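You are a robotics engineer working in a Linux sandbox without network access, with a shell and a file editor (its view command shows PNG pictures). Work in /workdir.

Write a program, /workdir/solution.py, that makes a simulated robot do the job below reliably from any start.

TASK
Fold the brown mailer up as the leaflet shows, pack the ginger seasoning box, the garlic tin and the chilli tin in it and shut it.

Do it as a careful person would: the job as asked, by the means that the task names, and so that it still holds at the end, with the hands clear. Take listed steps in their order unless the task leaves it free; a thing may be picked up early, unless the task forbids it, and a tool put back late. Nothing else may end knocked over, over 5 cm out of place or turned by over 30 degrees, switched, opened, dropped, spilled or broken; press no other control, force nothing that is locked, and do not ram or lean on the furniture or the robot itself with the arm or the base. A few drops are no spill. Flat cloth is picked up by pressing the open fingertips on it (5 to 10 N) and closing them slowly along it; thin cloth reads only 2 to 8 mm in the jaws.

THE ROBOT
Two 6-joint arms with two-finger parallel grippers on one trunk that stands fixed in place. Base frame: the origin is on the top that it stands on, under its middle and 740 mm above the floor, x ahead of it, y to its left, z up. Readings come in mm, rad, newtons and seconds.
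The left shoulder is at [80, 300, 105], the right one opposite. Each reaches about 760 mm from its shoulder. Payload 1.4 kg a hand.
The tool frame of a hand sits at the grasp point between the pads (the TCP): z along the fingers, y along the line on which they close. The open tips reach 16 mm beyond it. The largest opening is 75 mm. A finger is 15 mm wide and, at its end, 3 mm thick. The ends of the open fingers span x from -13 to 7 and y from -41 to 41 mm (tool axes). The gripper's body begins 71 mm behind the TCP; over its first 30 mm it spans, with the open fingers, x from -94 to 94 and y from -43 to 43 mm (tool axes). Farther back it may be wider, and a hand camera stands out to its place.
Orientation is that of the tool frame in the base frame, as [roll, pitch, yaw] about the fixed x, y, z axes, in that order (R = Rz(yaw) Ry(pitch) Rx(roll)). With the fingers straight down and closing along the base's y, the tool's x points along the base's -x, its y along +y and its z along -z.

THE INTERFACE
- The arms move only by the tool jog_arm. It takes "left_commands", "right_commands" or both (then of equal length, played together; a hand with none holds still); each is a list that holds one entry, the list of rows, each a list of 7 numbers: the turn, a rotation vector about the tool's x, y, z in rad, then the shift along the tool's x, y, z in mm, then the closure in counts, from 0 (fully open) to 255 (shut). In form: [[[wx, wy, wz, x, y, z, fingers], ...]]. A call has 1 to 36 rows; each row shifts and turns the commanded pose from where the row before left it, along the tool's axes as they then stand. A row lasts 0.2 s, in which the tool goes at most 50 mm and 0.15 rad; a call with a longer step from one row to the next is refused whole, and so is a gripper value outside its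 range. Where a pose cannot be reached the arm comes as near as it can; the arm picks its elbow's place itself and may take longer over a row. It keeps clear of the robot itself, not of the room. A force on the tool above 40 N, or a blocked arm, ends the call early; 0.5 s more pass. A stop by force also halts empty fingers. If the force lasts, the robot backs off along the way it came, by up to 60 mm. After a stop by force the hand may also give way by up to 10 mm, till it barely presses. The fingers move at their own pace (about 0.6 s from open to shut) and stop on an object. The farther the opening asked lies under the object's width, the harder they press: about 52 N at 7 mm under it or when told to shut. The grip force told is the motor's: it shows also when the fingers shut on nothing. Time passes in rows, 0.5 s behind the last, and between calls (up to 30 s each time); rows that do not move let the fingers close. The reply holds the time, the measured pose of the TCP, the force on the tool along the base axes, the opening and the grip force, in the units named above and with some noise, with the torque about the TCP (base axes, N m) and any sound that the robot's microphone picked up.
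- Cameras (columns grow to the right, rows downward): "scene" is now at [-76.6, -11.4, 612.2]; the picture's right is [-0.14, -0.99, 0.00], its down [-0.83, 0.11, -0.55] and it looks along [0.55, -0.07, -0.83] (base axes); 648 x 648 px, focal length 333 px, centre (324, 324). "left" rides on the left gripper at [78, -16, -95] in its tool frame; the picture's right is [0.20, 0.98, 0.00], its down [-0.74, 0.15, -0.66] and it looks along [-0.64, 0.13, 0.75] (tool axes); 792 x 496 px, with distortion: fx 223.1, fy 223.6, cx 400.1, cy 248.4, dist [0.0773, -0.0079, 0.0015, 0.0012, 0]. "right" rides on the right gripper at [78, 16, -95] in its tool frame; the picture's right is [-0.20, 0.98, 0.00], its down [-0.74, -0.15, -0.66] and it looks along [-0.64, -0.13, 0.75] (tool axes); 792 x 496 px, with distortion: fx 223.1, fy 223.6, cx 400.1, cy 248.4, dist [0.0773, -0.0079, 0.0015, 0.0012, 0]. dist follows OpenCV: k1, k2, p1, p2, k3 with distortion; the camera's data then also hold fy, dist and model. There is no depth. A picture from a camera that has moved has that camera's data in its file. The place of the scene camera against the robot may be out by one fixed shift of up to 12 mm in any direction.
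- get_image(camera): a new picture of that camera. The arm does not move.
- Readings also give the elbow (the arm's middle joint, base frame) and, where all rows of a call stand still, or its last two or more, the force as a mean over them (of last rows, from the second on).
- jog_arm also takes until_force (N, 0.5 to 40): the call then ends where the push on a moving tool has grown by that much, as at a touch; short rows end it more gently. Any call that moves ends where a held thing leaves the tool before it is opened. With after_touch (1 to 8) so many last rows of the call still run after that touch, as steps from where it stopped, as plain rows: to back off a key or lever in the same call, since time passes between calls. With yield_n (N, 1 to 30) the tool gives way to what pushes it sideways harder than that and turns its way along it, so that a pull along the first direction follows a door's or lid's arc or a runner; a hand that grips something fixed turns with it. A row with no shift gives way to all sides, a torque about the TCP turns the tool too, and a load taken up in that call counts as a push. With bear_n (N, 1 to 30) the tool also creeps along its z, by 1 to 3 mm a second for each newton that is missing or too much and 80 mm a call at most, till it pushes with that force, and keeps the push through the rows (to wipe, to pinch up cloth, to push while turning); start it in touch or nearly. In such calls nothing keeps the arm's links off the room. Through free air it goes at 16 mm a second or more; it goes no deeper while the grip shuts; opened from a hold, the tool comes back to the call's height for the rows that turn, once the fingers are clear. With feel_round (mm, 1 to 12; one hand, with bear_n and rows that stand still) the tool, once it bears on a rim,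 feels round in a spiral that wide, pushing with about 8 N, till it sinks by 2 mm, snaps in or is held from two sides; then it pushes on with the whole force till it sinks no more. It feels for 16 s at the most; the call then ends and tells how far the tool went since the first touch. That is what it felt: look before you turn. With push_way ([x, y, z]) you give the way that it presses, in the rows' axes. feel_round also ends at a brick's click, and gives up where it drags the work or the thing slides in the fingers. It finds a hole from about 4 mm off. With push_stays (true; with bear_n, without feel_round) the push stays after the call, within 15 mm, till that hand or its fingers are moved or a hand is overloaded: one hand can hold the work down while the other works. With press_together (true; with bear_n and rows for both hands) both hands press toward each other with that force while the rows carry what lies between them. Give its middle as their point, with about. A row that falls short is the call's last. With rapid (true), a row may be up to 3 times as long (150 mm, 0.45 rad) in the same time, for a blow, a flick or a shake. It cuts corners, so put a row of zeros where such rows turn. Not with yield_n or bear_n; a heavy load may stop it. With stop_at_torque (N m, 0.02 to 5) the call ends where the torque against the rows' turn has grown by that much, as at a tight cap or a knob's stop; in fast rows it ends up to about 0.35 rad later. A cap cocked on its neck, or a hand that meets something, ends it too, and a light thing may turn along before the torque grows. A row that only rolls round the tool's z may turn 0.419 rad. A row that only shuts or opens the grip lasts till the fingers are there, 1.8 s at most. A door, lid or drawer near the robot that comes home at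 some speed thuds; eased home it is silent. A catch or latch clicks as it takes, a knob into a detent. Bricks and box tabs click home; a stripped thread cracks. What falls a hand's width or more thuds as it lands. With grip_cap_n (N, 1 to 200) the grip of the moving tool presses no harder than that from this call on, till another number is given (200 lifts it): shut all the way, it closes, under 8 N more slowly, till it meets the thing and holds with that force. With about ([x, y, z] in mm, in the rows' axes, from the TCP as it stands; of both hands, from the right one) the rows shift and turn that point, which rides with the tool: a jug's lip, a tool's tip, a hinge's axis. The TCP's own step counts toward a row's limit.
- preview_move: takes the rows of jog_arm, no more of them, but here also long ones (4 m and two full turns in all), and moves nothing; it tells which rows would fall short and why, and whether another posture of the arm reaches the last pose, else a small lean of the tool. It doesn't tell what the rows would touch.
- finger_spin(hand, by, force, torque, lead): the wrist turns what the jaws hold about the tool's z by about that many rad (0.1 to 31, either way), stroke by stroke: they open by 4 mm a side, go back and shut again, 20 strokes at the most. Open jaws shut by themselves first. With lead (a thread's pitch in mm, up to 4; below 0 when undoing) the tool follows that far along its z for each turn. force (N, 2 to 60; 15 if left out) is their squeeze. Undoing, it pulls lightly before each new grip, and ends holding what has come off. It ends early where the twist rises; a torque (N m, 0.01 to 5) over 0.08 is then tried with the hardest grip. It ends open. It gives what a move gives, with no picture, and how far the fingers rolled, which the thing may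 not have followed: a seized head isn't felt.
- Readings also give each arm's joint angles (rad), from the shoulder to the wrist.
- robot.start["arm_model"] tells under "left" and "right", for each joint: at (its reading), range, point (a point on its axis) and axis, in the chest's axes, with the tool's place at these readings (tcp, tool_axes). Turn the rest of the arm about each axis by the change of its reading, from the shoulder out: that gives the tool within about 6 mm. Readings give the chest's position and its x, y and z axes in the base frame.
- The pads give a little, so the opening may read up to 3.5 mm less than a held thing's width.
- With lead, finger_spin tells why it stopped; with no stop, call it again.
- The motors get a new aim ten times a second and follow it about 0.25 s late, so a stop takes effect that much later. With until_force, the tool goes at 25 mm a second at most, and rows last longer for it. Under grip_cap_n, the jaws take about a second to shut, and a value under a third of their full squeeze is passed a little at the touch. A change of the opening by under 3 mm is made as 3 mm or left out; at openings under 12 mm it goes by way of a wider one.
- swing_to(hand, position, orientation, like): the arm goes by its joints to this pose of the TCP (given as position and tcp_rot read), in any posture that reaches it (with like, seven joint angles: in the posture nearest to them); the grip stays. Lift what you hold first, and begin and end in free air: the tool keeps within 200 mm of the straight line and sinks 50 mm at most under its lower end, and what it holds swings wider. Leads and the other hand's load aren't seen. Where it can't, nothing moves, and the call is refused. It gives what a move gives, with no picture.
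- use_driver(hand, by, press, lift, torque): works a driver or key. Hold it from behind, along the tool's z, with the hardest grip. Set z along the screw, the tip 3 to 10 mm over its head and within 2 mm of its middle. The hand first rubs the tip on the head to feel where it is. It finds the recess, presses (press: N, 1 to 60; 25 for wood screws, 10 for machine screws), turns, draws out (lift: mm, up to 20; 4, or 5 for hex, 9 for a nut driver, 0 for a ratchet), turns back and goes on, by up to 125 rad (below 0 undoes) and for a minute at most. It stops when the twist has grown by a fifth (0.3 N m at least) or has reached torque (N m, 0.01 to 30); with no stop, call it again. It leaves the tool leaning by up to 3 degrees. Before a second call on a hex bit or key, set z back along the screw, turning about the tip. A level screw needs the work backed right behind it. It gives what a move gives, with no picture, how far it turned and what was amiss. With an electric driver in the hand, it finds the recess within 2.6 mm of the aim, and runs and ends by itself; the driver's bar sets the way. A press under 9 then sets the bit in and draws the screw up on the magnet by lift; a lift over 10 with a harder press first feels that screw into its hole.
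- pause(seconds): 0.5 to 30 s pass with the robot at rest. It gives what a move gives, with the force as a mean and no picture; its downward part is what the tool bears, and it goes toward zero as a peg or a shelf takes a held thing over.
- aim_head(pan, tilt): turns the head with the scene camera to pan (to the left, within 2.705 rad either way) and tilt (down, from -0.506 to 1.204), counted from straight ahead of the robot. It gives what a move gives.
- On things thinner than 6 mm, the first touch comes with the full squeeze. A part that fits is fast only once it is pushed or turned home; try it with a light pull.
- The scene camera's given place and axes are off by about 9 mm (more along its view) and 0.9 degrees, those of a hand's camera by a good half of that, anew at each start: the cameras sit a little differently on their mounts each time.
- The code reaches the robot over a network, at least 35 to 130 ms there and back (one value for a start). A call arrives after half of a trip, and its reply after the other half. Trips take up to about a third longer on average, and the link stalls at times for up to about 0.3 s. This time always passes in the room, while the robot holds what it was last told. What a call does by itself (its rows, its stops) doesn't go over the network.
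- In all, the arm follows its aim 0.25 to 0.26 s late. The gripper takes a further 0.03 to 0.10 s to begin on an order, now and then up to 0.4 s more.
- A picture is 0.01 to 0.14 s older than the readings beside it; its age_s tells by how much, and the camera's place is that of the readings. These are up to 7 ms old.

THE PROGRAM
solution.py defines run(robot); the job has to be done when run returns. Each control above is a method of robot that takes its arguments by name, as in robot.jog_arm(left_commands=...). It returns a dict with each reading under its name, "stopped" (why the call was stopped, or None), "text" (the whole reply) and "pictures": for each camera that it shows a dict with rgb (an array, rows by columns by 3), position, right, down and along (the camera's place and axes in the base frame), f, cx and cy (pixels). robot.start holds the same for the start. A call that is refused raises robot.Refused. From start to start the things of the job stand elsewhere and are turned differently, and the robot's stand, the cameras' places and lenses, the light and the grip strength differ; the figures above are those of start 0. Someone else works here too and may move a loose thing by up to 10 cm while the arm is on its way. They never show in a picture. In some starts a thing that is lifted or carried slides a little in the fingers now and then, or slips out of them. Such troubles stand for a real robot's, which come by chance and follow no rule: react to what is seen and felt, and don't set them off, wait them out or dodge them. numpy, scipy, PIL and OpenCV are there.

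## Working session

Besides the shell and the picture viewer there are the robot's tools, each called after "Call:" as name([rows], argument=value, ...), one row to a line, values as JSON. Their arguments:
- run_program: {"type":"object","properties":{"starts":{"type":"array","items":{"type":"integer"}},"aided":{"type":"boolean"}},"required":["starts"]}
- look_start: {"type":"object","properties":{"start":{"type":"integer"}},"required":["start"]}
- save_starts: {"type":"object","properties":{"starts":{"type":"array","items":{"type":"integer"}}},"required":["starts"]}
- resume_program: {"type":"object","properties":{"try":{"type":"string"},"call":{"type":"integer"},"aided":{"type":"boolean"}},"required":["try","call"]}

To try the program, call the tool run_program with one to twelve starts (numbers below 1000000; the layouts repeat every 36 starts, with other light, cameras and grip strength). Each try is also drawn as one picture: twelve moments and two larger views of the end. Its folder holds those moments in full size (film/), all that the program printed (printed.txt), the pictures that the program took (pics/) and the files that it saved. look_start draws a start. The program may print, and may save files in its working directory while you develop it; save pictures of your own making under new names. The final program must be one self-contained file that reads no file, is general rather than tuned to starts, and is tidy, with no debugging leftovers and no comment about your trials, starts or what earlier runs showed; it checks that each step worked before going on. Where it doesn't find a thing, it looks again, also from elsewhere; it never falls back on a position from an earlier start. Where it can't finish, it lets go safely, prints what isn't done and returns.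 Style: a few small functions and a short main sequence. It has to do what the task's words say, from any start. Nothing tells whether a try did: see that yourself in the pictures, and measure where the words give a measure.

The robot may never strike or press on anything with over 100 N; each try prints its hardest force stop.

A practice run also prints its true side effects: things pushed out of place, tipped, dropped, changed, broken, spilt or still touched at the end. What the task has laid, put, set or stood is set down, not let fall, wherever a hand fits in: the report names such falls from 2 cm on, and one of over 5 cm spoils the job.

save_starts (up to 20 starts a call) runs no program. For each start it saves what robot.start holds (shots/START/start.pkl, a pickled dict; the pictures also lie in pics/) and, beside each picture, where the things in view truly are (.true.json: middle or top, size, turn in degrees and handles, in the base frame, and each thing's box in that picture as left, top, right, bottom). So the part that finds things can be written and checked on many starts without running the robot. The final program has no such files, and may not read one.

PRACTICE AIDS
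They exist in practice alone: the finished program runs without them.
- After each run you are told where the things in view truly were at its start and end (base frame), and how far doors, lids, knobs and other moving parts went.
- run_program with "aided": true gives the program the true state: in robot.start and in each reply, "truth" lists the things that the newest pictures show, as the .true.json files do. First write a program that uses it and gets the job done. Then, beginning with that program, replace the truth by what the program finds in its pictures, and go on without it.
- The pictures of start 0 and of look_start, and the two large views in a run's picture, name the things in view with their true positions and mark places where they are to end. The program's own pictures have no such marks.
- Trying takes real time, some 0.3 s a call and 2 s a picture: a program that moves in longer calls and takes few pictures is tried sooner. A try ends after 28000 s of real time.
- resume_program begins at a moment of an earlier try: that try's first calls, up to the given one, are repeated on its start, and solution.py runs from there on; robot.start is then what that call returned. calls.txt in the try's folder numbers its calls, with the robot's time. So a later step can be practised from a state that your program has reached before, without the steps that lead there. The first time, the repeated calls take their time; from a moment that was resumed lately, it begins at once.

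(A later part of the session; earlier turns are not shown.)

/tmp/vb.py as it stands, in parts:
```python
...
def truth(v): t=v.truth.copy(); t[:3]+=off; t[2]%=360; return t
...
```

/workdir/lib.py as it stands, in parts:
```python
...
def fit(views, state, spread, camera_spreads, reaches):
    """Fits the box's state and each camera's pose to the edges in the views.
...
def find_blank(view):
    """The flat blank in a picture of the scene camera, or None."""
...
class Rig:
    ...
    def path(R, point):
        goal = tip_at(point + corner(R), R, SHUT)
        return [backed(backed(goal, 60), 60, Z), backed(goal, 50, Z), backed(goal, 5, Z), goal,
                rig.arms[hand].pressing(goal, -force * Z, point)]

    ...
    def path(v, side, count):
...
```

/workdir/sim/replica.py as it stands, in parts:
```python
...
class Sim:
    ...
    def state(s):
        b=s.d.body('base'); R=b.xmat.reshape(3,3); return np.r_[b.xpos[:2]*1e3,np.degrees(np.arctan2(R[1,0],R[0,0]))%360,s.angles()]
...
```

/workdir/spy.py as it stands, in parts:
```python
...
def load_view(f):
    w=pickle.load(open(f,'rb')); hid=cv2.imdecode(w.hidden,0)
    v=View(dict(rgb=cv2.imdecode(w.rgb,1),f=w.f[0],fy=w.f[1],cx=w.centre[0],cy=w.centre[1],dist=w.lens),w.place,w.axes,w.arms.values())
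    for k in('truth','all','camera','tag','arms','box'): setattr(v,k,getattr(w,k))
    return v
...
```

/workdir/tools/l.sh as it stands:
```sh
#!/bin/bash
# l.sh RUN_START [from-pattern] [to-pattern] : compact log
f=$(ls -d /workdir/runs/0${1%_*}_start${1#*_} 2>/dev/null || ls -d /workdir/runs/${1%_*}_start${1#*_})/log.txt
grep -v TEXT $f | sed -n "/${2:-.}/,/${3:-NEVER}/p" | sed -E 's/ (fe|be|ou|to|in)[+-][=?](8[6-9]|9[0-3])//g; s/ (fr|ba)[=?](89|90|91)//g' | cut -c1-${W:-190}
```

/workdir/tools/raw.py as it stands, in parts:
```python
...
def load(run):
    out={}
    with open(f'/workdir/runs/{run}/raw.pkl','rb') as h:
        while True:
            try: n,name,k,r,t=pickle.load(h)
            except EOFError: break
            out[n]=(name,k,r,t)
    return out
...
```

```bash
cd /workdir; python3 - <<'E'
import pickle,numpy as np
import lib
from lib import *
np.set_printoptions(precision=2,suppress=True,linewidth=200)
f=open('runs/050_start89/raw.pkl','rb')
while 1:
    n,name,k,r,a=pickle.load(f)
    if n in(227,230,231): 
        print(n,name,[l[:330] for l in r['text'].split('\n') if l.startswith(('right_','stopped')) or not l.startswith(('left','chest','head','clock'))]); print(len(k['right_commands'][0]))
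    if n>231: break
E
W=200 tools/l.sh 50_96 'MARK make_room' 'MARK lay_out' | cut -c1-150 | head -50;  W=200 tools/l.sh 50_96 . 'MARK make_room' | cut -c1-250
```

```text
227 jog_arm ['right_position: [224.5, -139.6, 122.1]', 'right_tcp_rot: [-3.03, 0.798, -2.232]', 'right_wrist_force: [-0.3, 0.3, 1.8]', 'right_wrist_torque: [-0.02, 0.03, 0.04]', 'right_finger_gap: 0.0', 'right_gripper_force: 42.4', 'right_joint angles: [0.817, -0.768, 0.0, 2.478, 0.63, 1.616, -0.065]', 'right_elbow: [-51.9, -419.0, 294.9]', "right joints allow a turn about the tool's z of: [2.269, -2.094]", 'stops so far: 1, the hardest at 40 N']
8
230 swing_to ['right_position: [248.8, -114.9, 25.1]', 'right_tcp_rot: [-3.044, 0.757, -2.243]', 'right_wrist_force: [-0.2, -1.2, -0.2]', 'right_wrist_torque: [0.04, -0.02, 0.02]', 'right_finger_gap: 0.0', 'right_gripper_force: 0.0', 'right_joint angles: [0.808, -0.45, 0.0, 2.728, 0.103, 1.607, -0.065]', 'right_elbow: [-5.8, -369.0, 342.9]', 'stops so far: 2, the hardest at 40 N']
#265 t=289 MARK make_room | T(273,-168,2)335 
#266 FIND find_table_edge  388.0 gi(240,275,17)172 ga(227,186,17)172 ch(214,97,17)172 B(227,186,4)172
#267 FIND find_goods garlic ('(228,186,8)', 45) gi(240,275,17)172 ga(227,186,17)172 ch(214,97,17)172 B(227,186,4)172
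#269 make_room L(309,300,291) e(-2,0,2) F(-1,0,0) g75  | T(273,-168,2)335 
#270 FIND find_board  ('(228,186,8)', 82) gi(240,275,17)172 ga(227,186,17)172 ch(214,97,17)172 B(227,186,4)172
#271 FIND find_goods ginger ('(241,275,8)', 172) gi(240,275,17)172 ga(227,186,17)172 ch(214,97,17)172 B(227,186,4)172
#271 FIND find_goods garlic ('(228,186,8)', 45) gi(240,275,17)172 ga(227,186,17)172 ch(214,97,17)172 B(227,186,4)172
#271 FIND find_goods chilli ('(215,97,8)', 27) gi(240,275,17)172 ga(227,186,17)172 ch(214,97,17)172 B(227,186,4)172
#274 drag_board L(228,186,79) e(0,0,1) F(1,-1,0) g75  | T(273,-168,2)335 
#275 drag_board L(227,186,13) e(-1,0,0) F(0,0,1) g75  | T(273,-168,2)335 
#276 drag_board L(224,183,4) e(-1,3,5) F(-6,0,22) g75  | T(273,-168,2)335 
#277 drag_board L(303,315,1) e(-4,-14,4) F(-4,-9,22) g75  | T(273,-168,2)335 
#278 drag_board L(314,339,1) e(-6,-15,4) F(-4,-10,22) g75  | T(273,-168,2)335 
#279 drag_board L(314,340,1) e(-7,-14,3) F(-6,-7,20) g75  | T(273,-168,2)335 
#280 drag_board L(315,339,80) e(1,-1,2) F(0,0,-1) g75  | T(273,-168,2)335 
#282 drag_board L(310,297,291) e(-1,-2,2) F(0,0,0) g75  | T(273,-168,2)335 
#283 FIND find_board  ('(320,340,8)', 82) gi(331,426,17)173 ga(319,337,17)172 ch(307,247,17)172 B(320,337,4)172
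#285 make_room L(310,297,291) e(-2,-2,2) F(0,0,1) g75  | T(273,-168,2)335 
#285 t=317 MARK lay_out | T(273,-168,2)335 
#3 ready L(309,302,288) e(-2,2,-1) F(1,1,2) g75 R(309,-302,289) e(-2,-2,0) F(0,0,2) g75  | T(273,-168,2)335 
#68 t=74 CAL [ 292.3 -164.1  -23.6] [0. 0. 0. 0. 0. 0. 0. 0. 0. 0. 0. 0. 0. 0. 0.] [0. 0. 0. 0. 0. 0. 0. 0. 0. 0. 0. 0. 0. 0. 0.] [0. 0. 0.] 0 | T(273,-168,2)335 
#133 t=146 CAL [ 292.2 -164.2  -23.6] [0. 0. 0. 0. 0. 0. 0. 0. 0. 0. 0. 0. 0. 0. 0.] [0. 0. 0. 0. 0. 0. 0. 0. 0. 0. 0. 0. 0. 0. 0.] [0. 0. 0.] 0 | T(273,-168,2)335 
#198 t=218 CAL [ 289.  -157.5  -23.6] [0. 0. 0. 0. 0. 0. 0. 0. 0. 0. 0. 0. 0. 0. 0.] [0. 0. 0. 0. 0. 0. 0. 0. 0. 0. 0. 0. 0. 0. 0.] [0. 0. 0.] 0 | T(273,-168,2)335 
#265 t=289 CAL [ 274.3 -168.3  -24.7] [ 0.5  0.8  0.   6.4  3.1  1.3 -0.5  1.4 -3.  -1.7  3.1 -2.5  0.3  0.2  0.1] [-0.  -0.2 -0.3 -3.   1.1 -1.8  0.5 -1.4 -0.1  0.6 -1.  -4.  -0.6 -0.3  0.1] [-12.4  
#265 t=289 MARK make_room | T(273,-168,2)335 
#266 FIND find_table_edge  388.0 gi(240,275,17)172 ga(227,186,17)172 ch(214,97,17)172 B(227,186,4)172
#267 FIND find_goods garlic ('(228,186,8)', 45) gi(240,275,17)172 ga(227,186,17)172 ch(214,97,17)172 B(227,186,4)172
#269 make_room L(309,300,291) e(-2,0,2) F(-1,0,0) g75  | T(273,-168,2)335 
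#270 FIND find_board  ('(228,186,8)', 82) gi(240,275,17)172 ga(227,186,17)172 ch(214,97,17)172 B(227,186,4)172
#271 FIND find_goods ginger ('(241,275,8)', 172) gi(240,275,17)172 ga(227,186,17)172 ch(214,97,17)172 B(227,186,4)172
#271 FIND find_goods garlic ('(228,186,8)', 45) gi(240,275,17)172 ga(227,186,17)172 ch(214,97,17)172 B(227,186,4)172
#271 FIND find_goods chilli ('(215,97,8)', 27) gi(240,275,17)172 ga(227,186,17)172 ch(214,97,17)172 B(227,186,4)172
#274 drag_board L(228,186,79) e(0,0,1) F(1,-1,0) g75  | T(273,-168,2)335 
#275 drag_board L(227,186,13) e(-1,0,0) F(0,0,1) g75  | T(273,-168,2)335 
#276 drag_board L(224,183,4) e(-1,3,5) F(-6,0,22) g75  | T(273,-168,2)335 
#277 drag_board L(303,315,1) e(-4,-14,4) F(-4,-9,22) g75  | T(273,-168,2)335 
#278 drag_board L(314,339,1) e(-6,-15,4) F(-4,-10,22) g75  | T(273,-168,2)335 
#279 drag_board L(314,340,1) e(-7,-14,3) F(-6,-7,20) g75  | T(273,-168,2)335 
#280 drag_board L(315,339,80) e(1,-1,2) F(0,0,-1) g75  | T(273,-168,2)335 
#282 drag_board L(310,297,291) e(-1,-2,2) F(0,0,0) g75  | T(273,-168,2)335 
#283 FIND find_board  ('(320,340,8)', 82) gi(331,426,17)173 ga(319,337,17)172 ch(307,247,17)172 B(320,337,4)172
#285 make_room L(310,297,291) e(-2,-2,2) F(0,0,1) g75  | T(273,-168,2)335 
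#285 t=317 MARK lay_out | T(273,-168,2)335 
#286 t=317 LOOK s25 0.98 d(2,0,0)  | T(273,-168,2)335 
#289 lever R(338,-246,71) e(0,1,-1) F(-1,0,1) g75  | T(273,-168,2)335 
#290 lever R(339,-245,5) e(1,2,0) F(0,0,1) g75  | T(273,-168,2)335 
#291 lever R(338,-247,4) e(-1,0,-1) F(1,1,0) g75  | T(273,-168,2)335 
#292 lever R(339,-247,4) e(0,0,-1) F(1,0,0) g75  | T(273,-168,2)335 
#293 lever R(341,-246,-3) e(-10,-3,7) F(0,0,20) g75  | T(273,-168,2)335 
#294 lever R(338,-245,-3) e(-13,-2,7) F(0,1,22) g63  | T(275,-169,2)336 
#295 lever R(327,-240,21) e(19,-6,22) F(4,0,14) g59  | T(274,-169,2)336 fr=48
#296 lever R(331,-243,34) e(2,0,2) F(-1,0,-2) g75  | T(271,-168,2)335 fr=20
#297 lever R(341,-249,73) e(1,-1,0) F(-3,-1,0) g75  | T(271,-168,2)335 fr=20
#299 t=341 LOOK s25 0.98 d(2,0,0) fr:19/20 | T(271,-168,2)335 fr=20
#302 lever R(334,-247,71) e(-1,0,0) F(-2,0,-1) g70  | T(271,-168,2)335 fr=20
#303 lever R(335,-248,4) e(0,-1,-1) F(0,0,0) g70  | T(271,-168,2)335 fr=20
#304 lever R(336,-246,-3) e(-10,-4,7) F(3,1,24) g70  | T(271,-168,2)335 fr=20
#305 lever R(334,-245,-3) e(-13,-3,7) F(0,0,21) g57  | T(273,-169,2)335 fr=20
#306 lever R(323,-240,20) e(19,-7,23) F(-1,0,20) g54  | T(273,-169,2)335 fr=70
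#307 lever R(328,-241,33) e(2,1,2) F(0,1,-1) g69  | T(273,-169,2)335 fr=33
#308 lever R(342,-249,72) e(4,-1,-1) F(-2,0,0) g75  | T(273,-169,2)335 fr=33
#310 t=358 LOOK s25 0.95 d(3,-1,0) fr:34/33 | T(273,-169,2)335 fr=33
#313 lever R(334,-247,72) e(-1,0,0) F(-3,-2,-1) g63  | T(273,-169,2)335 fr=33
#314 lever R(335,-246,6) e(0,0,0) F(0,0,1) g63  | T(273,-169,2)335 fr=33
#315 lever R(336,-245,-3) e(-10,-3,7) F(3,1,23) g63  | T(273,-169,2)335 fr=33
#318 lever R(313,-237,-1) e(-31,4,9) F(-1,0,3) g2 STOP stopped in row 4 (right hand): the force on the tool passed  | T(278,-172,2)335 fr=81
#319 lever R(307,-233,-1) e(16,-8,11) F(5,-2,20) g3  | T(273,-172,2)336 fr=106
#320 lever R(311,-237,9) e(-1,-1,0) F(0,1,-1) g14  | T(271,-172,4)335 t2 fr=94 ba=2
#321 lever R(348,-249,72) e(7,0,-1) F(-2,0,0) g75  | T(266,-169,2)335 fr=53
#323 t=377 LOOK s25 0.90 d(4,0,0) fr:52/53 | T(266,-169,2)335 fr=53
#326 carry R(329,-228,72) e(-1,1,0) F(2,0,1) g59  | T(266,-169,2)335 fr=53
#327 carry R(329,-228,10) e(-1,1,-1) F(-1,-1,0) g59  | T(266,-169,2)335 fr=53
#328 carry R(308,-220,11) e(0,0,1) F(4,0,3) g2  | T(267,-171,2)336
#329 carry R(329,-35,12) e(-4,-5,1) F(2,1,8) g2  | T(276,-76,2)65 fr=88
#330 carry R(343,-4,70) e(0,2,-2) F(1,0,-1) g59  | T(274,-82,2)65 fr=53
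#332 t=392 LOOK s25 0.87 d(2,1,0) fr:54/53 | T(274,-82,2)65 fr=53
#335 carry R(337,-23,73) e(0,0,0) F(-1,0,0) g59  | T(274,-82,2)65 fr=53
#336 carry R(337,-22,11) e(-1,0,0) F(-1,0,1) g59  | T(274,-82,2)65 fr=53
#337 carry R(324,-45,11) e(-3,-1,0) F(-2,0,0) g2  | T(271,-84,2)65
#339 carry R(228,-38,11) e(0,0,-1) F(0,0,1) g2  | T(283,-71,2)179
#340 carry R(202,-38,72) e(-1,-1,0) F(1,-2,-1) g61  | T(290,-70,2)179 fr=53
#342 t=416 LOOK s25 0.94 d(2,0,0) fr:53/53 | T(290,-70,2)179 fr=53
#345 lay_out L(310,298,290) e(-2,-1,1) F(0,0,0) g75 R(315,-301,292) e(4,-1,3) F(0,0,-1) g75  | T(290,-70,2)179 fr=53
#392 t=481 CAL [291.7 -69.1 178.5] [ 0.4  1.1 -0.9  7.5  2.7  0.8 -0.5  0.9 -1.9 -1.3  3.  -2.2  0.5  0.3  0.1] [-0.2  0.1 -0.2 -3.1  1.  -1.7  0.6 -1.   0.   0.3 -1.2 -3.  -0.6 -0.2  0. ] [-8.4  1.3 
#392 t=481 MARK raise_walls | T(290,-70,2)179 fr=53
#395 lever L(277,134,73) e(0,0,0) F(-1,0,0) g75  | T(290,-70,2)179 fr=53
#396 lever L(276,135,7) e(-1,1,0) F(0,0,1) g75  | T(290,-70,2)179 fr=53
#397 lever L(272,139,-2) e(3,-12,5) F(-1,2,21) g75  | T(290,-70,2)179 fr=53
#398 lever L(272,137,-2) e(3,-14,5) F(0,1,22) g59  | T(289,-68,2)179 fr=53
#400 lever L(275,122,25) e(-7,32,32) F(-2,1,18) g55  | T(289,-68,2)179 fr=53 in-=50
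#401 lever L(277,123,31) e(0,0,-2) F(0,-2,0) g71  | T(293,-72,2)179 fr=53 in-=25
#402 lever L(278,138,74) e(0,3,-1) F(2,-1,1) g73  | T(293,-72,2)179 fr=53 in-=25
#407 t=512 LOOK s25 0.91 d(2,1,0) in-:28/25 | T(293,-72,2)179 fr?53 in-=25
#410 lever R(292,-275,71) e(1,-1,-1) F(-1,1,0) g75  | T(293,-72,2)179 fr=53 in-=25
#411 lever R(291,-274,5) e(0,0,-1) F(1,0,0) g75  | T(293,-72,2)179 fr=53 in-=25
#412 lever R(291,-276,-2) e(-6,7,6) F(1,-2,24) g75  | T(293,-72,2)179 fr=53 in-=25
#413 lever R(290,-274,-3) e(-7,9,6) F(3,0,24) g62  | T(293,-76,2)179 fr=53 in-=25
#415 lever R(290,-262,23) e(-16,-26,28) F(1,-1,17) g53  | T(293,-76,2)179 fr=53 in+=49 in-=25
#416 lever R(294,-265,33) e(3,-1,1) F(1,1,-1) g74  | T(293,-75,2)179 fr=53 in+=25 in-=25
#417 lever R(293,-277,73) e(2,-2,0) F(-1,0,-2) g74  | T(293,-75,2)179 fr=53 in+=25 in-=25
#422 t=544 LOOK s25 0.89 d(2,2,0) in+:28/25 | T(293,-75,2)179 fr?53 in+=25 in-=25
#425 fold_back R(238,-128,109) e(-1,-1,-1) F(1,1,1) g0  | T(293,-75,2)179 fr=53 in+=25 in-=25
#426 fold_back R(269,-99,11) e(0,-1,-2) F(0,0,2) g0  | T(293,-75,2)179 fr=53 in+=25 in-?25
#427 fold_back R(270,-99,11) e(0,-1,-1) F(0,0,0) g0  | T(293,-75,2)179 fr=53 in+=25 in-?25
#428 fold_back R(264,-105,-3) e(27,22,23) F(-6,-8,29) g0  | T(293,-75,2)179 fr=53 in+=25 in-?25
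#430 fold_back L(445,65,75) e(0,1,-1) F(-2,-1,0) g69  | T(293,-74,2)179 fr=53 in+=25 in-=25
#431 fold_back L(445,65,17) e(0,1,0) F(0,0,0) g69  | T(294,-74,2)179 fr=53 in+?25 in-=25
#432 fold_back L(441,-1,15) e(-3,1,-1) F(-1,2,1) g70  | T(294,-74,2)179 fr=53 in+?25 in-?25 wi-=4
#433 fold_back L(318,14,81) e(5,1,2) F(4,0,0) g19  | T(295,-74,2)179 fr=53 ba=108 li=4 in+?25 in-?25 wi-=4
#434 fold_back L(332,13,87) e(15,1,4) F(1,1,0) g2  | T(295,-74,2)179 fr=53 ba=106 li=-3 in+?25 in-=24 wi-=-3
#435 fold_back L(322,12,83) e(20,-1,7) F(2,8,5) g3  | T(295,-74,2)179 fr=53 ba=113 li=-8 in+?25 in-?24 wi-=-8
#436 fold_back L(319,14,80) e(16,-5,12) F(0,6,11) g3  | T(295,-74,2)179 fr=53 ba=116 li=-10 in+?25 in-?24 wi-=-8
#437 fold_back R(270,-96,12) e(0,2,1) F(0,-1,-1) g0  | T(294,-75,2)178 fr=53 ba=116 li=-10 in+?25 in-?24 wi-=-8
#438 fold_back R(239,-126,134) e(5,6,6) F(0,-1,-1) g0  | T(290,-76,2)178 fr?53 ba=113 li=-8 in+?25 in-=24 wi-=-8
#442 fold_back L(286,14,60) e(13,-21,30) F(-3,4,14) g3  | T(285,-77,2)175 fr=52 ba=138 li=-14 in+=24 be-=-2 in-=24 wi-=-14
#443 fold_back L(279,14,51) e(17,-29,37) F(-3,4,17) g3  | T(285,-77,2)175 fr=52 ba=143 li=-12 in+=24 be-=-13 in-=24 wi-=-16
#444 fold_back L(277,15,48) e(20,-34,41) F(-6,5,21) g3  | T(285,-77,2)175 fr=52 ba=145 li=-15 in+=24 be-=-19 in-=24 wi-=-17
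#445 fold_back L(275,16,45) e(23,-39,44) F(-4,4,20) g3  | T(285,-77,2)175 fr=52 ba=147 li=-17 in+=24 be-=-24 in-=24 wi-=-17
#446 fold_back L(273,17,42) e(26,-45,48) F(-5,2,23) g3  | T(285,-77,2)175 fr=52 ba=149 li=-19 in+=24 be-=-29 in-=24 wi-=-17
#447 fold_back L(271,17,40) e(30,-52,52) F(-3,2,23) g3  | T(285,-77,2)175 fr=52 ba=151 li=-21 in+=24 be-=-37 in-=24 wi-=-17
#448 fold_back L(270,18,37) e(33,-58,55) F(-5,-4,20) g3  | T(285,-77,2)175 fr=52 ba=154 li=-25 in+=24 be-=-49 in-=24 wi-=-17
#449 fold_back L(266,21,31) e(30,-55,50) F(0,-6,14) g3  | T(285,-74,2)176 fr=52 ba=161 li=-33 in+=24 be-=-75 in-=24 wi-=-18
#450 fold_back L(351,14,90) e(2,2,-1) F(-2,0,-1) g2  | T(313,-81,6)182 t2 fr=52 ba=104 li=-11 in+=24 be-=-41 ou-=2 in-=24 wi-=-2
#451 fold_back L(359,116,92) e(5,2,1) F(-3,0,-1) g50  | T(312,-81,2)182 fr?52 ba?104 li=-12 in+=24 be-=-41 in-=24 wi-=-5
#456 t=616 LOOK s25 0.87 d(1,0,0) ba:96/104 li:-12/-12 be+:-43/-41 be-:-39/-41 | T(312,-81,2)182 fr?52 ba?104 li?-12 be+=-41 in+=24 be-?-41 in-=24 wi-=-5
#459 grip_front L(207,-30,117) e(0,2,-1) F(0,-1,1) g40  | T(312,-81,2)182 fr=52 ba=96 li=-12 be+?-41 in+=24 be-?-41 in-=24 wi-=-5
#460 grip_front L(233,-28,30) e(1,4,-2) F(-1,0,2) g40  | T(312,-81,2)182 fr=52 ba=96 li=-12 be+?-41 in+=24 be-=-41 in-=24 wi-=-5
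#461 grip_front L(230,-30,30) e(-2,1,-2) F(0,3,-1) g40  | T(312,-81,2)182 fr=52 ba=96 li=-12 be+?-41 in+=24 be-=-41 in-=24 wi-=-5
#462 grip_front L(231,-32,32) e(-1,-1,0) F(0,2,0) g2  | T(311,-83,2)182 fr=51 ba=95 li=-12 be+?-41 in+=24 be-=-41 in-=24 wi-=-5
#463 slide_front L(198,-18,34) e(0,-2,2) F(1,-2,0) g2  | T(275,-72,3)180 t1 fr=50 ba=94 li=-12 be+?-41 in+=24 be-=-41 in-=24 wi-=-5
#464 slide_front L(212,-16,36) e(7,-19,12) F(-2,4,6) g2  | T(275,-72,2)180 fr=77 ba=93 li=-12 be+?-41 in+=24 be-=-41 in-=24 wi-=-5
#465 t=633 LOOK s25 0.89 d(2,2,-1)  | T(275,-72,2)180 fr=77 ba=93 li=-12 be+?-41 in+=24 be-=-41 in-=24 wi-=-5
#468 fold_front_ear R(185,-201,93) e(0,-1,-1) F(1,0,2) g0  | T(275,-72,2)180 fr=77 ba=93 li?-12 be+?-41 in+=24 be-=-41 in-=24 wi-?-5
#470 fold_front_ear R(226,-137,32) e(3,-2,0) F(-1,-2,0) g27  | T(281,-68,2)182 fr=77 ba=92 li?-12 fe+=152 be+=-40 in+=24 be-?-41 in-?24 wi-?-5
#471 fold_front_ear R(239,-173,117) e(3,2,1) F(0,1,-1) g58  | T(281,-68,2)181 fr=77 li?-12 be+?-40 in+?24 be-=-41 in-=24 wi-?-5
#476 t=652 LOOK s25 0.85 d(1,2,0) fe+:87/88 | T(281,-68,2)181 fr=77 li=-13 be+?-40 in+=24 be-=-41 in-=24 wi-=-5
#479 fold_back_ear R(388,-233,56) e(0,-1,-2) F(-3,0,-1) g0  | T(281,-68,2)181 fr=77 li?-13 be+=-40 in+=24 be-=-41 in-?24 wi-?-5
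#481 fold_back_ear R(313,-127,16) e(-2,1,-1) F(-2,-1,1) g0  | T(280,-68,2)181 fr=77 ba=82 li?-13 be+=144 in+=24 be-?-41 in-?24 wi-?-5
#482 fold_back_ear R(307,-254,52) e(2,-2,-1) F(-1,2,0) g0  | T(280,-68,2)181 fr=77 ba=81 li?-13 be+=84 in+=24 be-?-41 in-?24 wi-?-5
#487 t=677 LOOK s25 0.82 d(2,2,0) ba:82/81 be+:82/84 | T(280,-68,2)181 fr=77 ba=81 li=-13 be+?84 in+=24 be-=-40 in-=24 wi-=-5
#488 release_front L(217,-21,132) e(1,-6,3) F(-1,1,0) g40  | T(287,-70,2)180 fr=53 ba=83 li=-13 be+?84 in+=24 be-?-40 in-?24 wi-=-5
#492 t=685 LOOK s25 0.96 d(2,1,-1) fr:53/53 | T(287,-70,2)180 fr?53 ba?83 li?-13 be+=84 in+=24 be-?-40 in-=24 wi-=-5
#495 grip_front R(185,-121,118) e(0,-1,-1) F(0,-1,2) g40  | T(287,-70,2)180 fr=53 ba=83 li=-13 be+=84 in+=24 be-?-40 in-=24 wi-?-5
#496 grip_front R(209,-122,29) e(1,-1,-3) F(0,0,1) g40  | T(287,-70,2)180 fr=53 ba=83 li=-13 be+=84 in+=24 be-?-40 in-=24 wi-?-5
#497 grip_front R(209,-121,30) e(0,0,-2) F(-1,1,-1) g40  | T(287,-70,2)180 fr=53 ba=83 li=-13 be+=84 in+=24 be-?-40 in-=24 wi-?-5
#498 grip_front R(208,-120,31) e(0,1,-1) F(0,0,0) g3  | T(287,-70,2)180 fr=52 ba=83 li=-13 be+=84 in+=24 be-?-40 in-=24 wi-?-5
#499 slide_front R(199,-118,33) e(0,1,0) F(2,0,0) g3  | T(276,-67,2)181 t1 fr=52 ba=83 li=-13 be+=84 in+=24 be-?-40 in-=24 wi-?-5
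#500 slide_front R(212,-121,35) e(12,12,9) F(-1,-1,5) g3  | T(275,-69,2)180 fr=77 ba=83 li=-13 be+=84 in+=24 be-?-40 in-=24 wi-?-5
#501 t=700 LOOK s25 0.89 d(1,1,0)  | T(275,-69,2)180 fr=78 ba=83 li=-13 be+=84 in+=24 be-?-40 in-=24 wi-?-5
#504 fold_front_ear L(186,66,91) e(0,2,-1) F(1,-1,2) g0  | T(275,-69,2)180 fr=78 ba=83 li?-13 be+=84 in+=24 be-?-40 in-=24 wi-?-5
#506 fold_front_ear L(224,1,33) e(2,3,0) F(0,1,0) g28  | T(277,-70,2)179 fr=77 ba=83 li?-13 be+=84 in+?24 fe-=153 be-=-36 in-=24 wi-?-5
#507 fold_front_ear L(237,35,118) e(1,-3,1) F(0,0,-1) g58  | T(277,-70,2)179 fr=77 ba=83 li?-13 be+=84 in+=24 be-?-36 in-?24 wi-=-5
#512 t=719 LOOK s25 0.82 d(1,1,0) fe-:85/90 | T(277,-70,2)179 fr=77 ba=83 li=-13 be+=84 in+=24 be-?-36 in-=24 wi-?-5
#515 fold_back_ear L(386,103,50) e(1,2,0) F(-1,0,0) g0  | T(277,-70,2)179 fr=77 ba=83 li?-13 be+=84 in+?24 be-=-36 in-=24 wi-=-5
#517 fold_back_ear L(312,-7,20) e(-2,1,-2) F(-2,1,1) g0  | T(277,-70,2)179 fr=77 ba=77 li?-13 be+=84 in+?24 be-=140 in-=24 wi-=-5
#518 fold_back_ear L(310,118,58) e(5,1,0) F(0,0,-2) g0  | T(277,-70,2)179 fr=77 ba?77 li?-13 be+=84 in+?24 be-=82 in-=24 wi-=-5
#523 t=744 LOOK s25 0.83 d(1,1,0) ba:77/77 be-:81/82 | T(277,-70,2)179 fr=77 ba=77 li=-13 be+=84 in+=24 be-=82 in-?24 wi-?-5
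#523 t=744 MARK roll_sides | T(277,-70,2)179 fr=77 ba=77 li=-13 be+=84 in+=24 be-=82 in-?24 wi-?-5
#524 slide_front R(216,-179,40) e(4,0,1) F(0,0,0) g3  | T(282,-127,4)180 t2 fr=73 ba=77 li=-14 be+=84 in+=24 be-=81 in-?24 wi-?-5
#525 slide_front R(220,-181,37) e(5,7,5) F(0,-1,7) g3  | T(277,-129,2)179 fr=88 ba=78 li=-14 be+=84 in+=24 be-=81 in-?24 wi-?-5
#526 t=752 LOOK s25 0.89 d(1,1,0)  | T(277,-129,2)179 fr=88 ba=78 li=-14 be+=84 in+=24 be-=81 in-?24 wi-?-5
#529 raise_back L(391,69,117) e(0,2,0) F(-2,0,-1) g0  | T(277,-129,2)179 fr=88 ba=78 li?-14 be+=84 in+=24 be-=81 in-=24 wi-=-5
#530 raise_back L(338,-29,103) e(7,2,-2) F(4,2,1) g0  | T(276,-129,2)180 ba=92 li=-2 be+=84 in+?24 be-=81 in-?24 wi-=3
#531 raise_back L(396,53,90) e(1,3,-1) F(3,0,1) g0  | T(276,-129,2)180 ba=92 li=-10 be+=84 in+?24 be-=81 in-=24 wi-=-2
#536 t=765 LOOK s25 0.84 d(1,0,0) ba:93/92 | T(276,-129,2)180 ba=92 li=-10 be+=84 in+=24 be-=81 in-?24 wi-?-2
#539 roll_side L(273,112,69) e(0,1,-1) F(0,0,2) g0  | T(276,-129,2)180 ba=92 li=-10 be+=84 in+?24 be-?81 in-=24 wi-?-2
#540 roll_side L(273,111,7) e(-1,1,0) F(0,1,2) g0  | T(276,-129,2)180 ba=92 li=-11 be+=84 in+?24 be-?81 in-=24 wi-?-2
#541 roll_side L(271,84,6) e(-2,1,-1) F(2,1,0) g0  | T(276,-129,2)180 ba=92 li?-11 be+=84 in+?24 be-=81 in-=24 wi-?-2
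#542 roll_side L(271,-14,78) e(-2,0,0) F(0,1,1) g51  | T(276,-130,2)180 ba?92 li?-11 be+=84 in+?24 ou-=71 to-=10 in-=46 wi-=-2
#545 roll_side L(273,-44,36) e(1,-5,1) F(-2,2,0) g31  | T(276,-130,2)180 ba=87 li?-11 be+=84 in+?24 to-=10 in-=136 wi-=-2
#546 roll_side L(273,-37,25) e(0,-3,2) F(0,-3,5) g13  | T(276,-130,2)180 ba=87 li?-11 be+=84 in+?24 to-=45 in-=127 wi-=-2
#547 roll_side L(316,-40,27) e(-4,-6,-1) F(-2,-4,0) g22  | T(276,-130,2)180 ba=87 li?-11 be+=84 in+?24 to-=32 in-=131 wi-=-2
#548 roll_side L(318,-36,26) e(-2,-2,-1) F(-3,-1,1) g8  | T(276,-130,2)179 ba=87 li?-11 be+=84 in+?24 to-=56 in-=123 wi-=-2
#549 roll_side L(318,-36,27) e(-1,-2,-1) F(-1,0,1) g9  | T(277,-130,2)179 ba=87 li?-11 be+=84 in+?24 to-=58 in-=121 wi-=-2
#550 roll_side L(320,-37,18) e(7,-11,13) F(-6,2,18) g9  | T(277,-130,2)179 ba=87 li?-11 be+=84 in+?24 to-=61 in-=119 wi-=-2
#551 roll_side L(320,-39,17) e(7,-13,13) F(-6,0,17) g16  | T(277,-130,2)179 ba=87 li?-11 be+=84 in+?24 to-=64 in-=108 wi-=-2
#552 roll_side L(320,-37,29) e(0,-3,0) F(-1,-2,-2) g16  | T(277,-130,2)180 ba=87 li?-11 be+=84 in+?24 to-=52 in-=120 wi-=-2
#553 roll_side L(320,-36,28) e(0,-2,0) F(0,-1,1) g8  | T(277,-130,2)180 ba=87 li?-11 be+=84 in+?24 to-=56 in-=123 wi-=-2
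#554 roll_side L(320,-35,28) e(0,-2,0) F(-2,1,0) g9  | T(277,-130,2)180 ba=88 li?-11 be+=84 in+?24 to-=59 in-=121 wi-=-2
#555 roll_side L(321,-36,19) e(8,-10,14) F(-5,0,16) g9  | T(277,-130,2)179 ba=88 li?-11 be+=84 in+?24 to-=61 in-=119 wi-=-2
#556 roll_side L(321,-39,18) e(9,-13,13) F(-4,-2,18) g16  | T(277,-130,2)179 ba=88 li?-11 be+=84 in+?24 to-=63 in-=109 wi-=-2
#557 roll_side L(320,-36,29) e(0,-2,0) F(0,-2,-2) g16  | T(277,-130,2)180 ba=88 li?-11 be+=84 in+?24 to-=54 in-=120 wi-=-2
#558 roll_side L(320,-35,28) e(0,-2,1) F(0,-3,3) g8  | T(277,-129,2)180 ba=88 li?-11 be+=84 in+?24 to-=57 in-=123 wi-=-2
#559 roll_side L(321,-35,28) e(1,-2,0) F(-2,0,1) g9  | T(277,-129,2)180 ba=88 li?-11 be+=84 in+?24 to-=59 in-=121 wi-=-2
#560 roll_side L(321,-36,19) e(9,-10,14) F(-4,-1,20) g9  | T(278,-130,2)180 ba=88 li?-11 be+=84 in+?24 to-=61 in-=119 wi-=-2
#561 roll_side L(321,-39,18) e(9,-13,13) F(-5,-1,18) g16  | T(278,-130,2)180 fr=88 ba=88 li?-11 be+=84 in+?24 to-=64 in-=108 wi-=-2
#562 roll_side L(320,-36,29) e(0,-2,0) F(0,-2,-2) g16  | T(277,-129,2)180 fr=88 ba=88 li?-11 be+=84 in+?24 to-=54 in-=120 wi-=-2
#563 roll_side L(298,-36,105) e(1,-2,1) F(0,0,-1) g30  | T(277,-129,2)180 fr=88 ba?88 li=-12 be+=84 in+?24 be-=85 ou-=52 to-=36 in-=82 wi-=-2
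#563 t=830 RESULT roll_side False gi(331,426,17)173 ga(319,337,17)172 ch(307,247,17)172 B(320,337,4)172 | T(277,-129,2)180 fr=88 ba?88 li=-12 be+=84 in+?24 be-=85 ou-=52 to-=36 in-=82 wi-=-2
#568 t=833 LOOK s25 0.37 d(14,-3,2) ou-:38/52 to-:87/36 in-:91/82 | T(276,-129,2)180 fr=88 ba=88 li=-12 be+=84 in+=24 be-?85 ou-?52 to-?36 in-=82 wi-?-2
#570 t=833 LOOK s120 0.65 d(1,1,0) ou-:50/52 to-:89/36 in-:92/82 | T(276,-129,2)180 fr=88 ba=88 li=-12 be+=84 in+=24 be-?85 ou-?52 to-?36 in-=82 wi-?-2
#570 t=833 FAILED the left side wall does not stay | T(276,-129,2)180 fr=88 ba=88 li=-12 be+=84 in+=24 be-?85 ou-?52 to-?36 in-=82 wi-?-2
#570 t=833 MARK failed | T(276,-129,2)180 fr=88 ba=88 li=-12 be+=84 in+=24 be-?85 ou-?52 to-?36 in-=82 wi-?-2Traceback (most recent call last):
  File "<stdin>", line 9, in <module>
KeyError: 'right_commands'
```

```bash
cd /workdir; for s in 95 79 72 89 96 88 80 102 75 93 98 83; do echo -n "$s: "; W=300 tools/l.sh 50_$s | grep 'fold_back L' | python3 -c "
import sys,re
o=[]
for l in sys.stdin:
    z=int(re.search(r'L\(-?\d+,-?\d+,(-?\d+)',l)[1]); b=re.search(r'ba[=?](\d+)',l); b=int(b[1]) if b else 90
    F=[int(x) for x in re.search(r'F\((-?\d+),(-?\d+),(-?\d+)',l).groups()]
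    if b>139: o.append(f'{z}/{b}/{int(sum(x*x for x in F)**.5)}')
print(' '.join(o[-6:]),'free',b, re.findall(r'be.[=?]-?\d+',l))
"; done; cat > /tmp/c96.py <<'E'
import sys; sys.path.insert(0,'/workdir')
from spy import *
import glob
for f in sorted(glob.glob('/workdir/runs/050_start96/v/*.pkl'))[:19]:
    v=load_view(f)
    if v.camera=='scene':
        b=find_blank(v); print(f[-8:-4],'scene',None if b is None else b.state[:3],v.truth[:3]); box=b if v.box is None else v.box
    else:
        p=v.place.copy(); _,share,m=fit([v],v.box.state,np.zeros(19),(20,5),(30,25,15,15,8,4,2.5)); print(f[-8:-4],v.camera,round(share,2),m,v.place-p)
E
python3 /tmp/c96.py
```

```text
95: 50/142/14 47/144/16 44/146/15 42/146/15 39/148/17 38/150/15 free 95 ['be-=-16']
79: 50/145/19 47/147/21 44/149/19 42/150/22 40/153/20 36/161/15 free 104 ['be-=-38']
72: 53/142/16 47/144/17 44/146/20 41/148/19 38/149/21 35/157/14 free 102 ['be-=-28']
89: 47/149/21 45/150/20 42/153/21 58/143/6 49/151/7 58/150/3 free 105 ['be-=-36']
96: 48/145/22 45/147/20 42/149/23 40/151/23 37/154/21 31/161/15 free 104 ['be-=-41']
88: 47/144/18 46/146/18 43/147/16 41/148/17 39/150/22 34/155/15 free 101 ['be-=-26']
80: 52/142/15 47/144/16 42/146/18 40/148/22 39/149/18 37/152/15 free 100 ['be-=-21']
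102: 52/142/14 48/144/19 45/146/21 42/148/24 40/150/21 35/155/13 free 101 ['be-=-26']
75: 48/145/22 45/147/21 43/149/19 41/150/22 38/154/18 31/161/14 free 105 ['be-=-39']
93: 49/144/20 46/146/17 44/147/17 41/149/24 39/151/21 32/160/13 free 103 ['be-=-36']
98: 49/145/19 45/147/18 43/149/18 41/150/20 39/153/18 32/161/13 free 103 ['be-=-38']
83: 49/144/18 46/146/18 44/148/20 41/150/22 39/152/22 35/161/14 free 103 ['be-=-36']
0005 scene [ 292.3 -164.1  -23.6] [ 273. -168.  -25.]
0007 scene [ 292.1 -164.   -23.6] [ 273. -168.  -25.]
0008 scene [ 292.4 -163.8  -23.6] [ 273. -168.  -25.]
0018 left 0.63 62 [25.7 15.4 -2.8]
0021 left 0.8 216 [30.9 10.6  8.5]
0024 left 0.11 27 [-27.5  -7.  -20.4]
0027 left 0.17 38 [-14.9 -16.9  -3.5]
0030 left 0.93 198 [35.2  4.3  0.1]
0033 left 0.38 61 [ 37.8 -23.4  -3.5]
0036 left 0.54 87 [ 33.6  24.6 -15.7]
0048 right 0.38 108 [  7.7 -17.3  13.9]
0051 right 0.99 136 [ 8.7 12.4  3.4]
0054 right 0.99 143 [13.1  3.  -4.6]
0057 right 0.91 196 [12.5  7.2  0. ]
0060 right 0.93 205 [ 4.5  0.1 -7.1]
0063 right 0.92 201 [5.2 8.6 2.5]
0066 right 1.0 239 [2.9 8.3 6.4]
0070 scene [ 292.2 -164.2  -23.6] [ 273. -168.  -25.]
0072 scene [ 292.2 -163.9  -23.6] [ 273. -168.  -25.]
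```

```bash
cd /workdir && wc -l src/*.py && cat src/a_geometry.py src/b_arm.py
```

```text
   64 src/a_geometry.py
  138 src/b_arm.py
  168 src/c_box.py
  273 src/d_view.py
  281 src/e_rig.py
  573 src/f_skills.py
  179 src/g_main.py
    2 src/z_dev.py
 1678 total
"""Folds a roll-end mailer from its flat blank, packs three goods in it and shuts it."""
import re
from collections import namedtuple

import cv2
import numpy as np
from scipy.ndimage import map_coordinates
from scipy.spatial import cKDTree
from scipy.spatial.transform import Rotation

# ---------------------------------------------------------------- geometry

X, Y, Z = np.eye(3)
HANDS = ('left', 'right')
SIDE = {'left': 1, 'right': -1}
OTHER = {'left': 'right', 'right': 'left'}


class Failed(Exception):
    """A step did not work and the job cannot go on."""


def vec(*a):
    return np.array(a, float)


def unit(v):
    return v / (np.linalg.norm(v, axis=-1, keepdims=True) + 1e-12)


def rot(v):
    return cv2.Rodrigues(np.asarray(v, float))[0]


def turn(axis, degrees):
    return rot(axis * np.radians(degrees))


def log(R):
    return Rotation.from_matrix(R).as_rotvec()


def heading(degrees):
    return turn(Z, degrees)[:, 0]


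def frame(z, x):
    """Tool axes with the fingers along z and the camera side toward x."""
    z = unit(z)
    y = unit(np.cross(z, x))
    return np.column_stack([np.cross(y, z), y, z])


def solve(residuals, x, scales, robust=slice(None)):
    """Gauss-Newton steps; residuals beyond the scale of a step count for little."""
    for scale in scales:
        r = residuals(x)
        J = np.stack([(residuals(x + d * 1e-3) - r) / 1e-3 for d in np.eye(len(x))], 1)
        w = np.ones(len(r))
        w[robust] = 1 / (1 + (r[robust] / scale) ** 2)
        x = x - np.linalg.solve(J.T @ (J * w[:, None]), J.T @ (w * r))
    return x


# ---------------------------------------------------------------- the arms

Q_LOW = vec(-2.58, -1.535, 0.035, -1.535, 0.035, -2.059)
Q_HIGH = vec(3.01, 2.059, 3.054, 1.535, 3.106, 2.059)
WRIST = vec(-44, 0, -166.3)
UPPER, FORE, FORE_BEND, LINK = 264.0, np.hypot(245, 60), np.arctan2(60, 245), 74.0
FRICTION = np.radians([0.12, 0.2, 0.15, 0.45, 0.55, 0.55])
STIFFNESS = vec(250, 330, 330, 16, 15, 9) * 1000
SAG = 0.2
# Expected size of an arm's errors: joint zeros (deg), tool place at the start (mm), camera mount (mm, deg).
ARM_ERROR = vec(0.8, 0.8, 0.8, 4, 4, 4, 2.5, 2.5, 2.5, 4, 4, 4, 0.6, 0.6, 0.6)
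FINGER_BALLS = np.array([(0, 1, 10, 7), (-5, 5, -8, 13), (-14, 9, -32, 21), (-45, 10, -52, 17), (-72, 10, -58, 14)], float)
BODY_BALLS = np.array([(x, y, -78, 26) for x in (-70, -42, -14) for y in (-24, 24)]
                      + [(78, 16, -96, 20), (40, 12, -110, 10)], float)


def base_of(hand):
    return vec(60, 300 * SIDE[hand], 105)


def ik(hand, p, R):
    """Joint angles for a tool pose, and the least room to a limit (rad; below 0: out of reach)."""
    w = p + R @ WRIST - base_of(hand)
    yaw = np.arctan2(w[1], w[0])
    out, across = vec(np.cos(yaw), np.sin(yaw), 0), vec(-np.sin(yaw), np.cos(yaw), 0)
    z = R[:, 2]
    pitch = np.arctan2(-z[2], z @ out)
    link = out * np.cos(pitch) - Z * np.sin(pitch)
    a, b = (w - LINK * link) @ out - 20, (w - LINK * link)[2]
    r = np.hypot(a, b)
    bend = np.arccos(np.clip((r * r - UPPER ** 2 - FORE ** 2) / (2 * UPPER * FORE), -1, 1))
    q2 = np.arctan2(a, b) - np.arctan2(FORE * np.sin(bend), UPPER + FORE * np.cos(bend))
    q3 = bend + FORE_BEND
    q4 = (pitch - q2 - q3 + 1.5 * np.pi) % (2 * np.pi) - np.pi
    x0 = np.cross(across, link)
    roll = np.arctan2(R[:, 0] @ np.cross(z, x0), R[:, 0] @ x0)
    s = -SIDE[hand]
    q = vec(s * yaw, q2, q3, q4, np.pi / 2 - s * np.arcsin(np.clip(z @ across, -1, 1)), s * roll)
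    return q, min((q - Q_LOW).min(), (Q_HIGH - q).min(), (UPPER + FORE - 8 - r) / 50)


def fk(hand, q):
    """Tool pose for joint angles, and the places of shoulder, elbow and the two wrist joints."""
    s = -SIDE[hand]
    R = rot(Z * s * q[0])
    shoulder = base_of(hand) + R @ X * 20
    R = R @ rot(Y * q[1])
    elbow = shoulder + R @ Z * UPPER
    R = R @ rot(Y * (q[2] - np.pi / 2))
    pitch = elbow + R @ vec(245, 0, 60)
    R = R @ rot(Y * q[3])
    wrist = pitch + R @ X * LINK
    R = R @ rot(-Z * s * (q[4] - np.pi / 2)) @ rot(X * s * q[5]) @ rot(Y * np.pi / 2)
    return wrist - R @ WRIST, R, (shoulder, elbow, pitch, wrist)


class Arm:
    """One arm: its readings, what it was last told, and how its true pose differs from the readings."""

    def __init__(self, hand, start):
        self.hand = hand
        self.read(start)
        self.first = self.q
        self.set_error(np.zeros(15))
        self.forget_aim()
        self.opening = 75.0 if self.gap > 73 else self.gap
        self.spot = 0  # how far from the middle of the front wall the hand holds it
        picture = start['pictures'][hand]
        p, R = self.told
        self.mount = (R.T @ (vec(*picture['position']) - p),
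                      np.array([picture[k] for k in ('right', 'down', 'along')]) @ R)

    def read(self, reply):
        self.gap = reply[self.hand + '_finger_gap']
        self.force = vec(*reply[self.hand + '_wrist_force'])
        self.reading = (vec(*reply[self.hand + '_position']),
                        Rotation.from_euler('xyz', reply[self.hand + '_tcp_rot']).as_matrix())
        self.q = ik(self.hand, *self.reading)[0]

    def set_error(self, error):
        self.error = error
        self.zero = np.radians(error[:6])
        self.shift = (fk(self.hand, self.first)[0] - fk(self.hand, self.first + self.zero)[0]
                      + error[6:9] - 2.5 * Z)

    def forget_aim(self):
        self.told, self.aim, self.slack = self.reading, self.q, False
        self.lead, self.trim = np.zeros(6), np.zeros(6)

    def pose(self, q=None):
        p, R, _ = fk(self.hand, (self.q if q is None else q) + self.zero)
        return p + self.shift, R

    @property
    def goal(self):
        return (*self.pose(self.aim), self.opening)

    def joints(self, p, R):
        q, room = ik(self.hand, p - self.shift, R)
        q = q - self.zero
        return q, min((q - Q_LOW).min(), (Q_HIGH - q).min(), room + 0.1)

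    def pressing(self, goal, force, point):
        """What to ask of the soft joints so that the hand stays at a goal while it pushes at a point."""
        p, R, opening = goal
        q, lever = self.joints(p, R)[0], R.T @ (point - p)
        moved = np.array([a + A @ lever for a, A in map(self.pose, q + 1e-4 * np.eye(6))])
        p, R = self.pose(q + (moved - point) @ force * 1e4 / STIFFNESS)
        return p + SAG * force[2] * Z, R, opening

    def camera_in_tool(self):
        return self.mount[0] + self.error[9:12], self.mount[1] @ rot(np.radians(self.error[12:]))

    def camera(self, q=None):
        """Place of the hand camera and its axes (rows: right, down, along)."""
        (p, R), (place, axes) = self.pose(q), self.camera_in_tool()
        return p + R @ place, axes @ R.T

    def row(self, q, opening):
        """The jog row to the joint angles q, led by the friction of each joint."""
        self.lead = np.clip(self.lead + 4 * (q - self.aim), -FRICTION, FRICTION)
        (p0, R0), (p, R, _) = self.told, fk(self.hand, q + self.lead + self.trim)
        spin, shift = log(R0.T @ R), R0.T @ (p - p0)
        step = np.r_[spin, shift] / max(1, np.linalg.norm(spin) / 0.148, np.linalg.norm(shift) / 49)
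        self.told, self.aim, self.opening = (p0 + R0 @ step[3:], R0 @ rot(step[:3])), q, opening
        return [*map(float, step), int(round(np.clip(255 * (1 - opening / 75), 0, 255)))]

    def balls(self, q, opening):
        """Spheres (x, y, z, radius) that hold the arm and its hand."""
        shoulder, elbow, pitch, wrist = fk(self.hand, q)[2]
        p, R = self.pose(q)
        chain = [shoulder * vec(1, 1, 0), shoulder, elbow, pitch, wrist, p + R @ vec(-44, 0, -110)]
        links = [(*(a + (b - a) * s), 44) for a, b in zip(chain, chain[1:]) for s in np.linspace(0, 1, 7)]
        hand = np.vstack([(FINGER_BALLS + vec(0, opening / 2, 0, 0)) * (1, s, 1, 1) for s in (1, -1)]
                         + [BODY_BALLS * (1, -SIDE[self.hand], 1, 1)])
        return np.vstack([links, np.column_stack([p + hand[:, :3] @ R.T, hand[:, 3]])])
```

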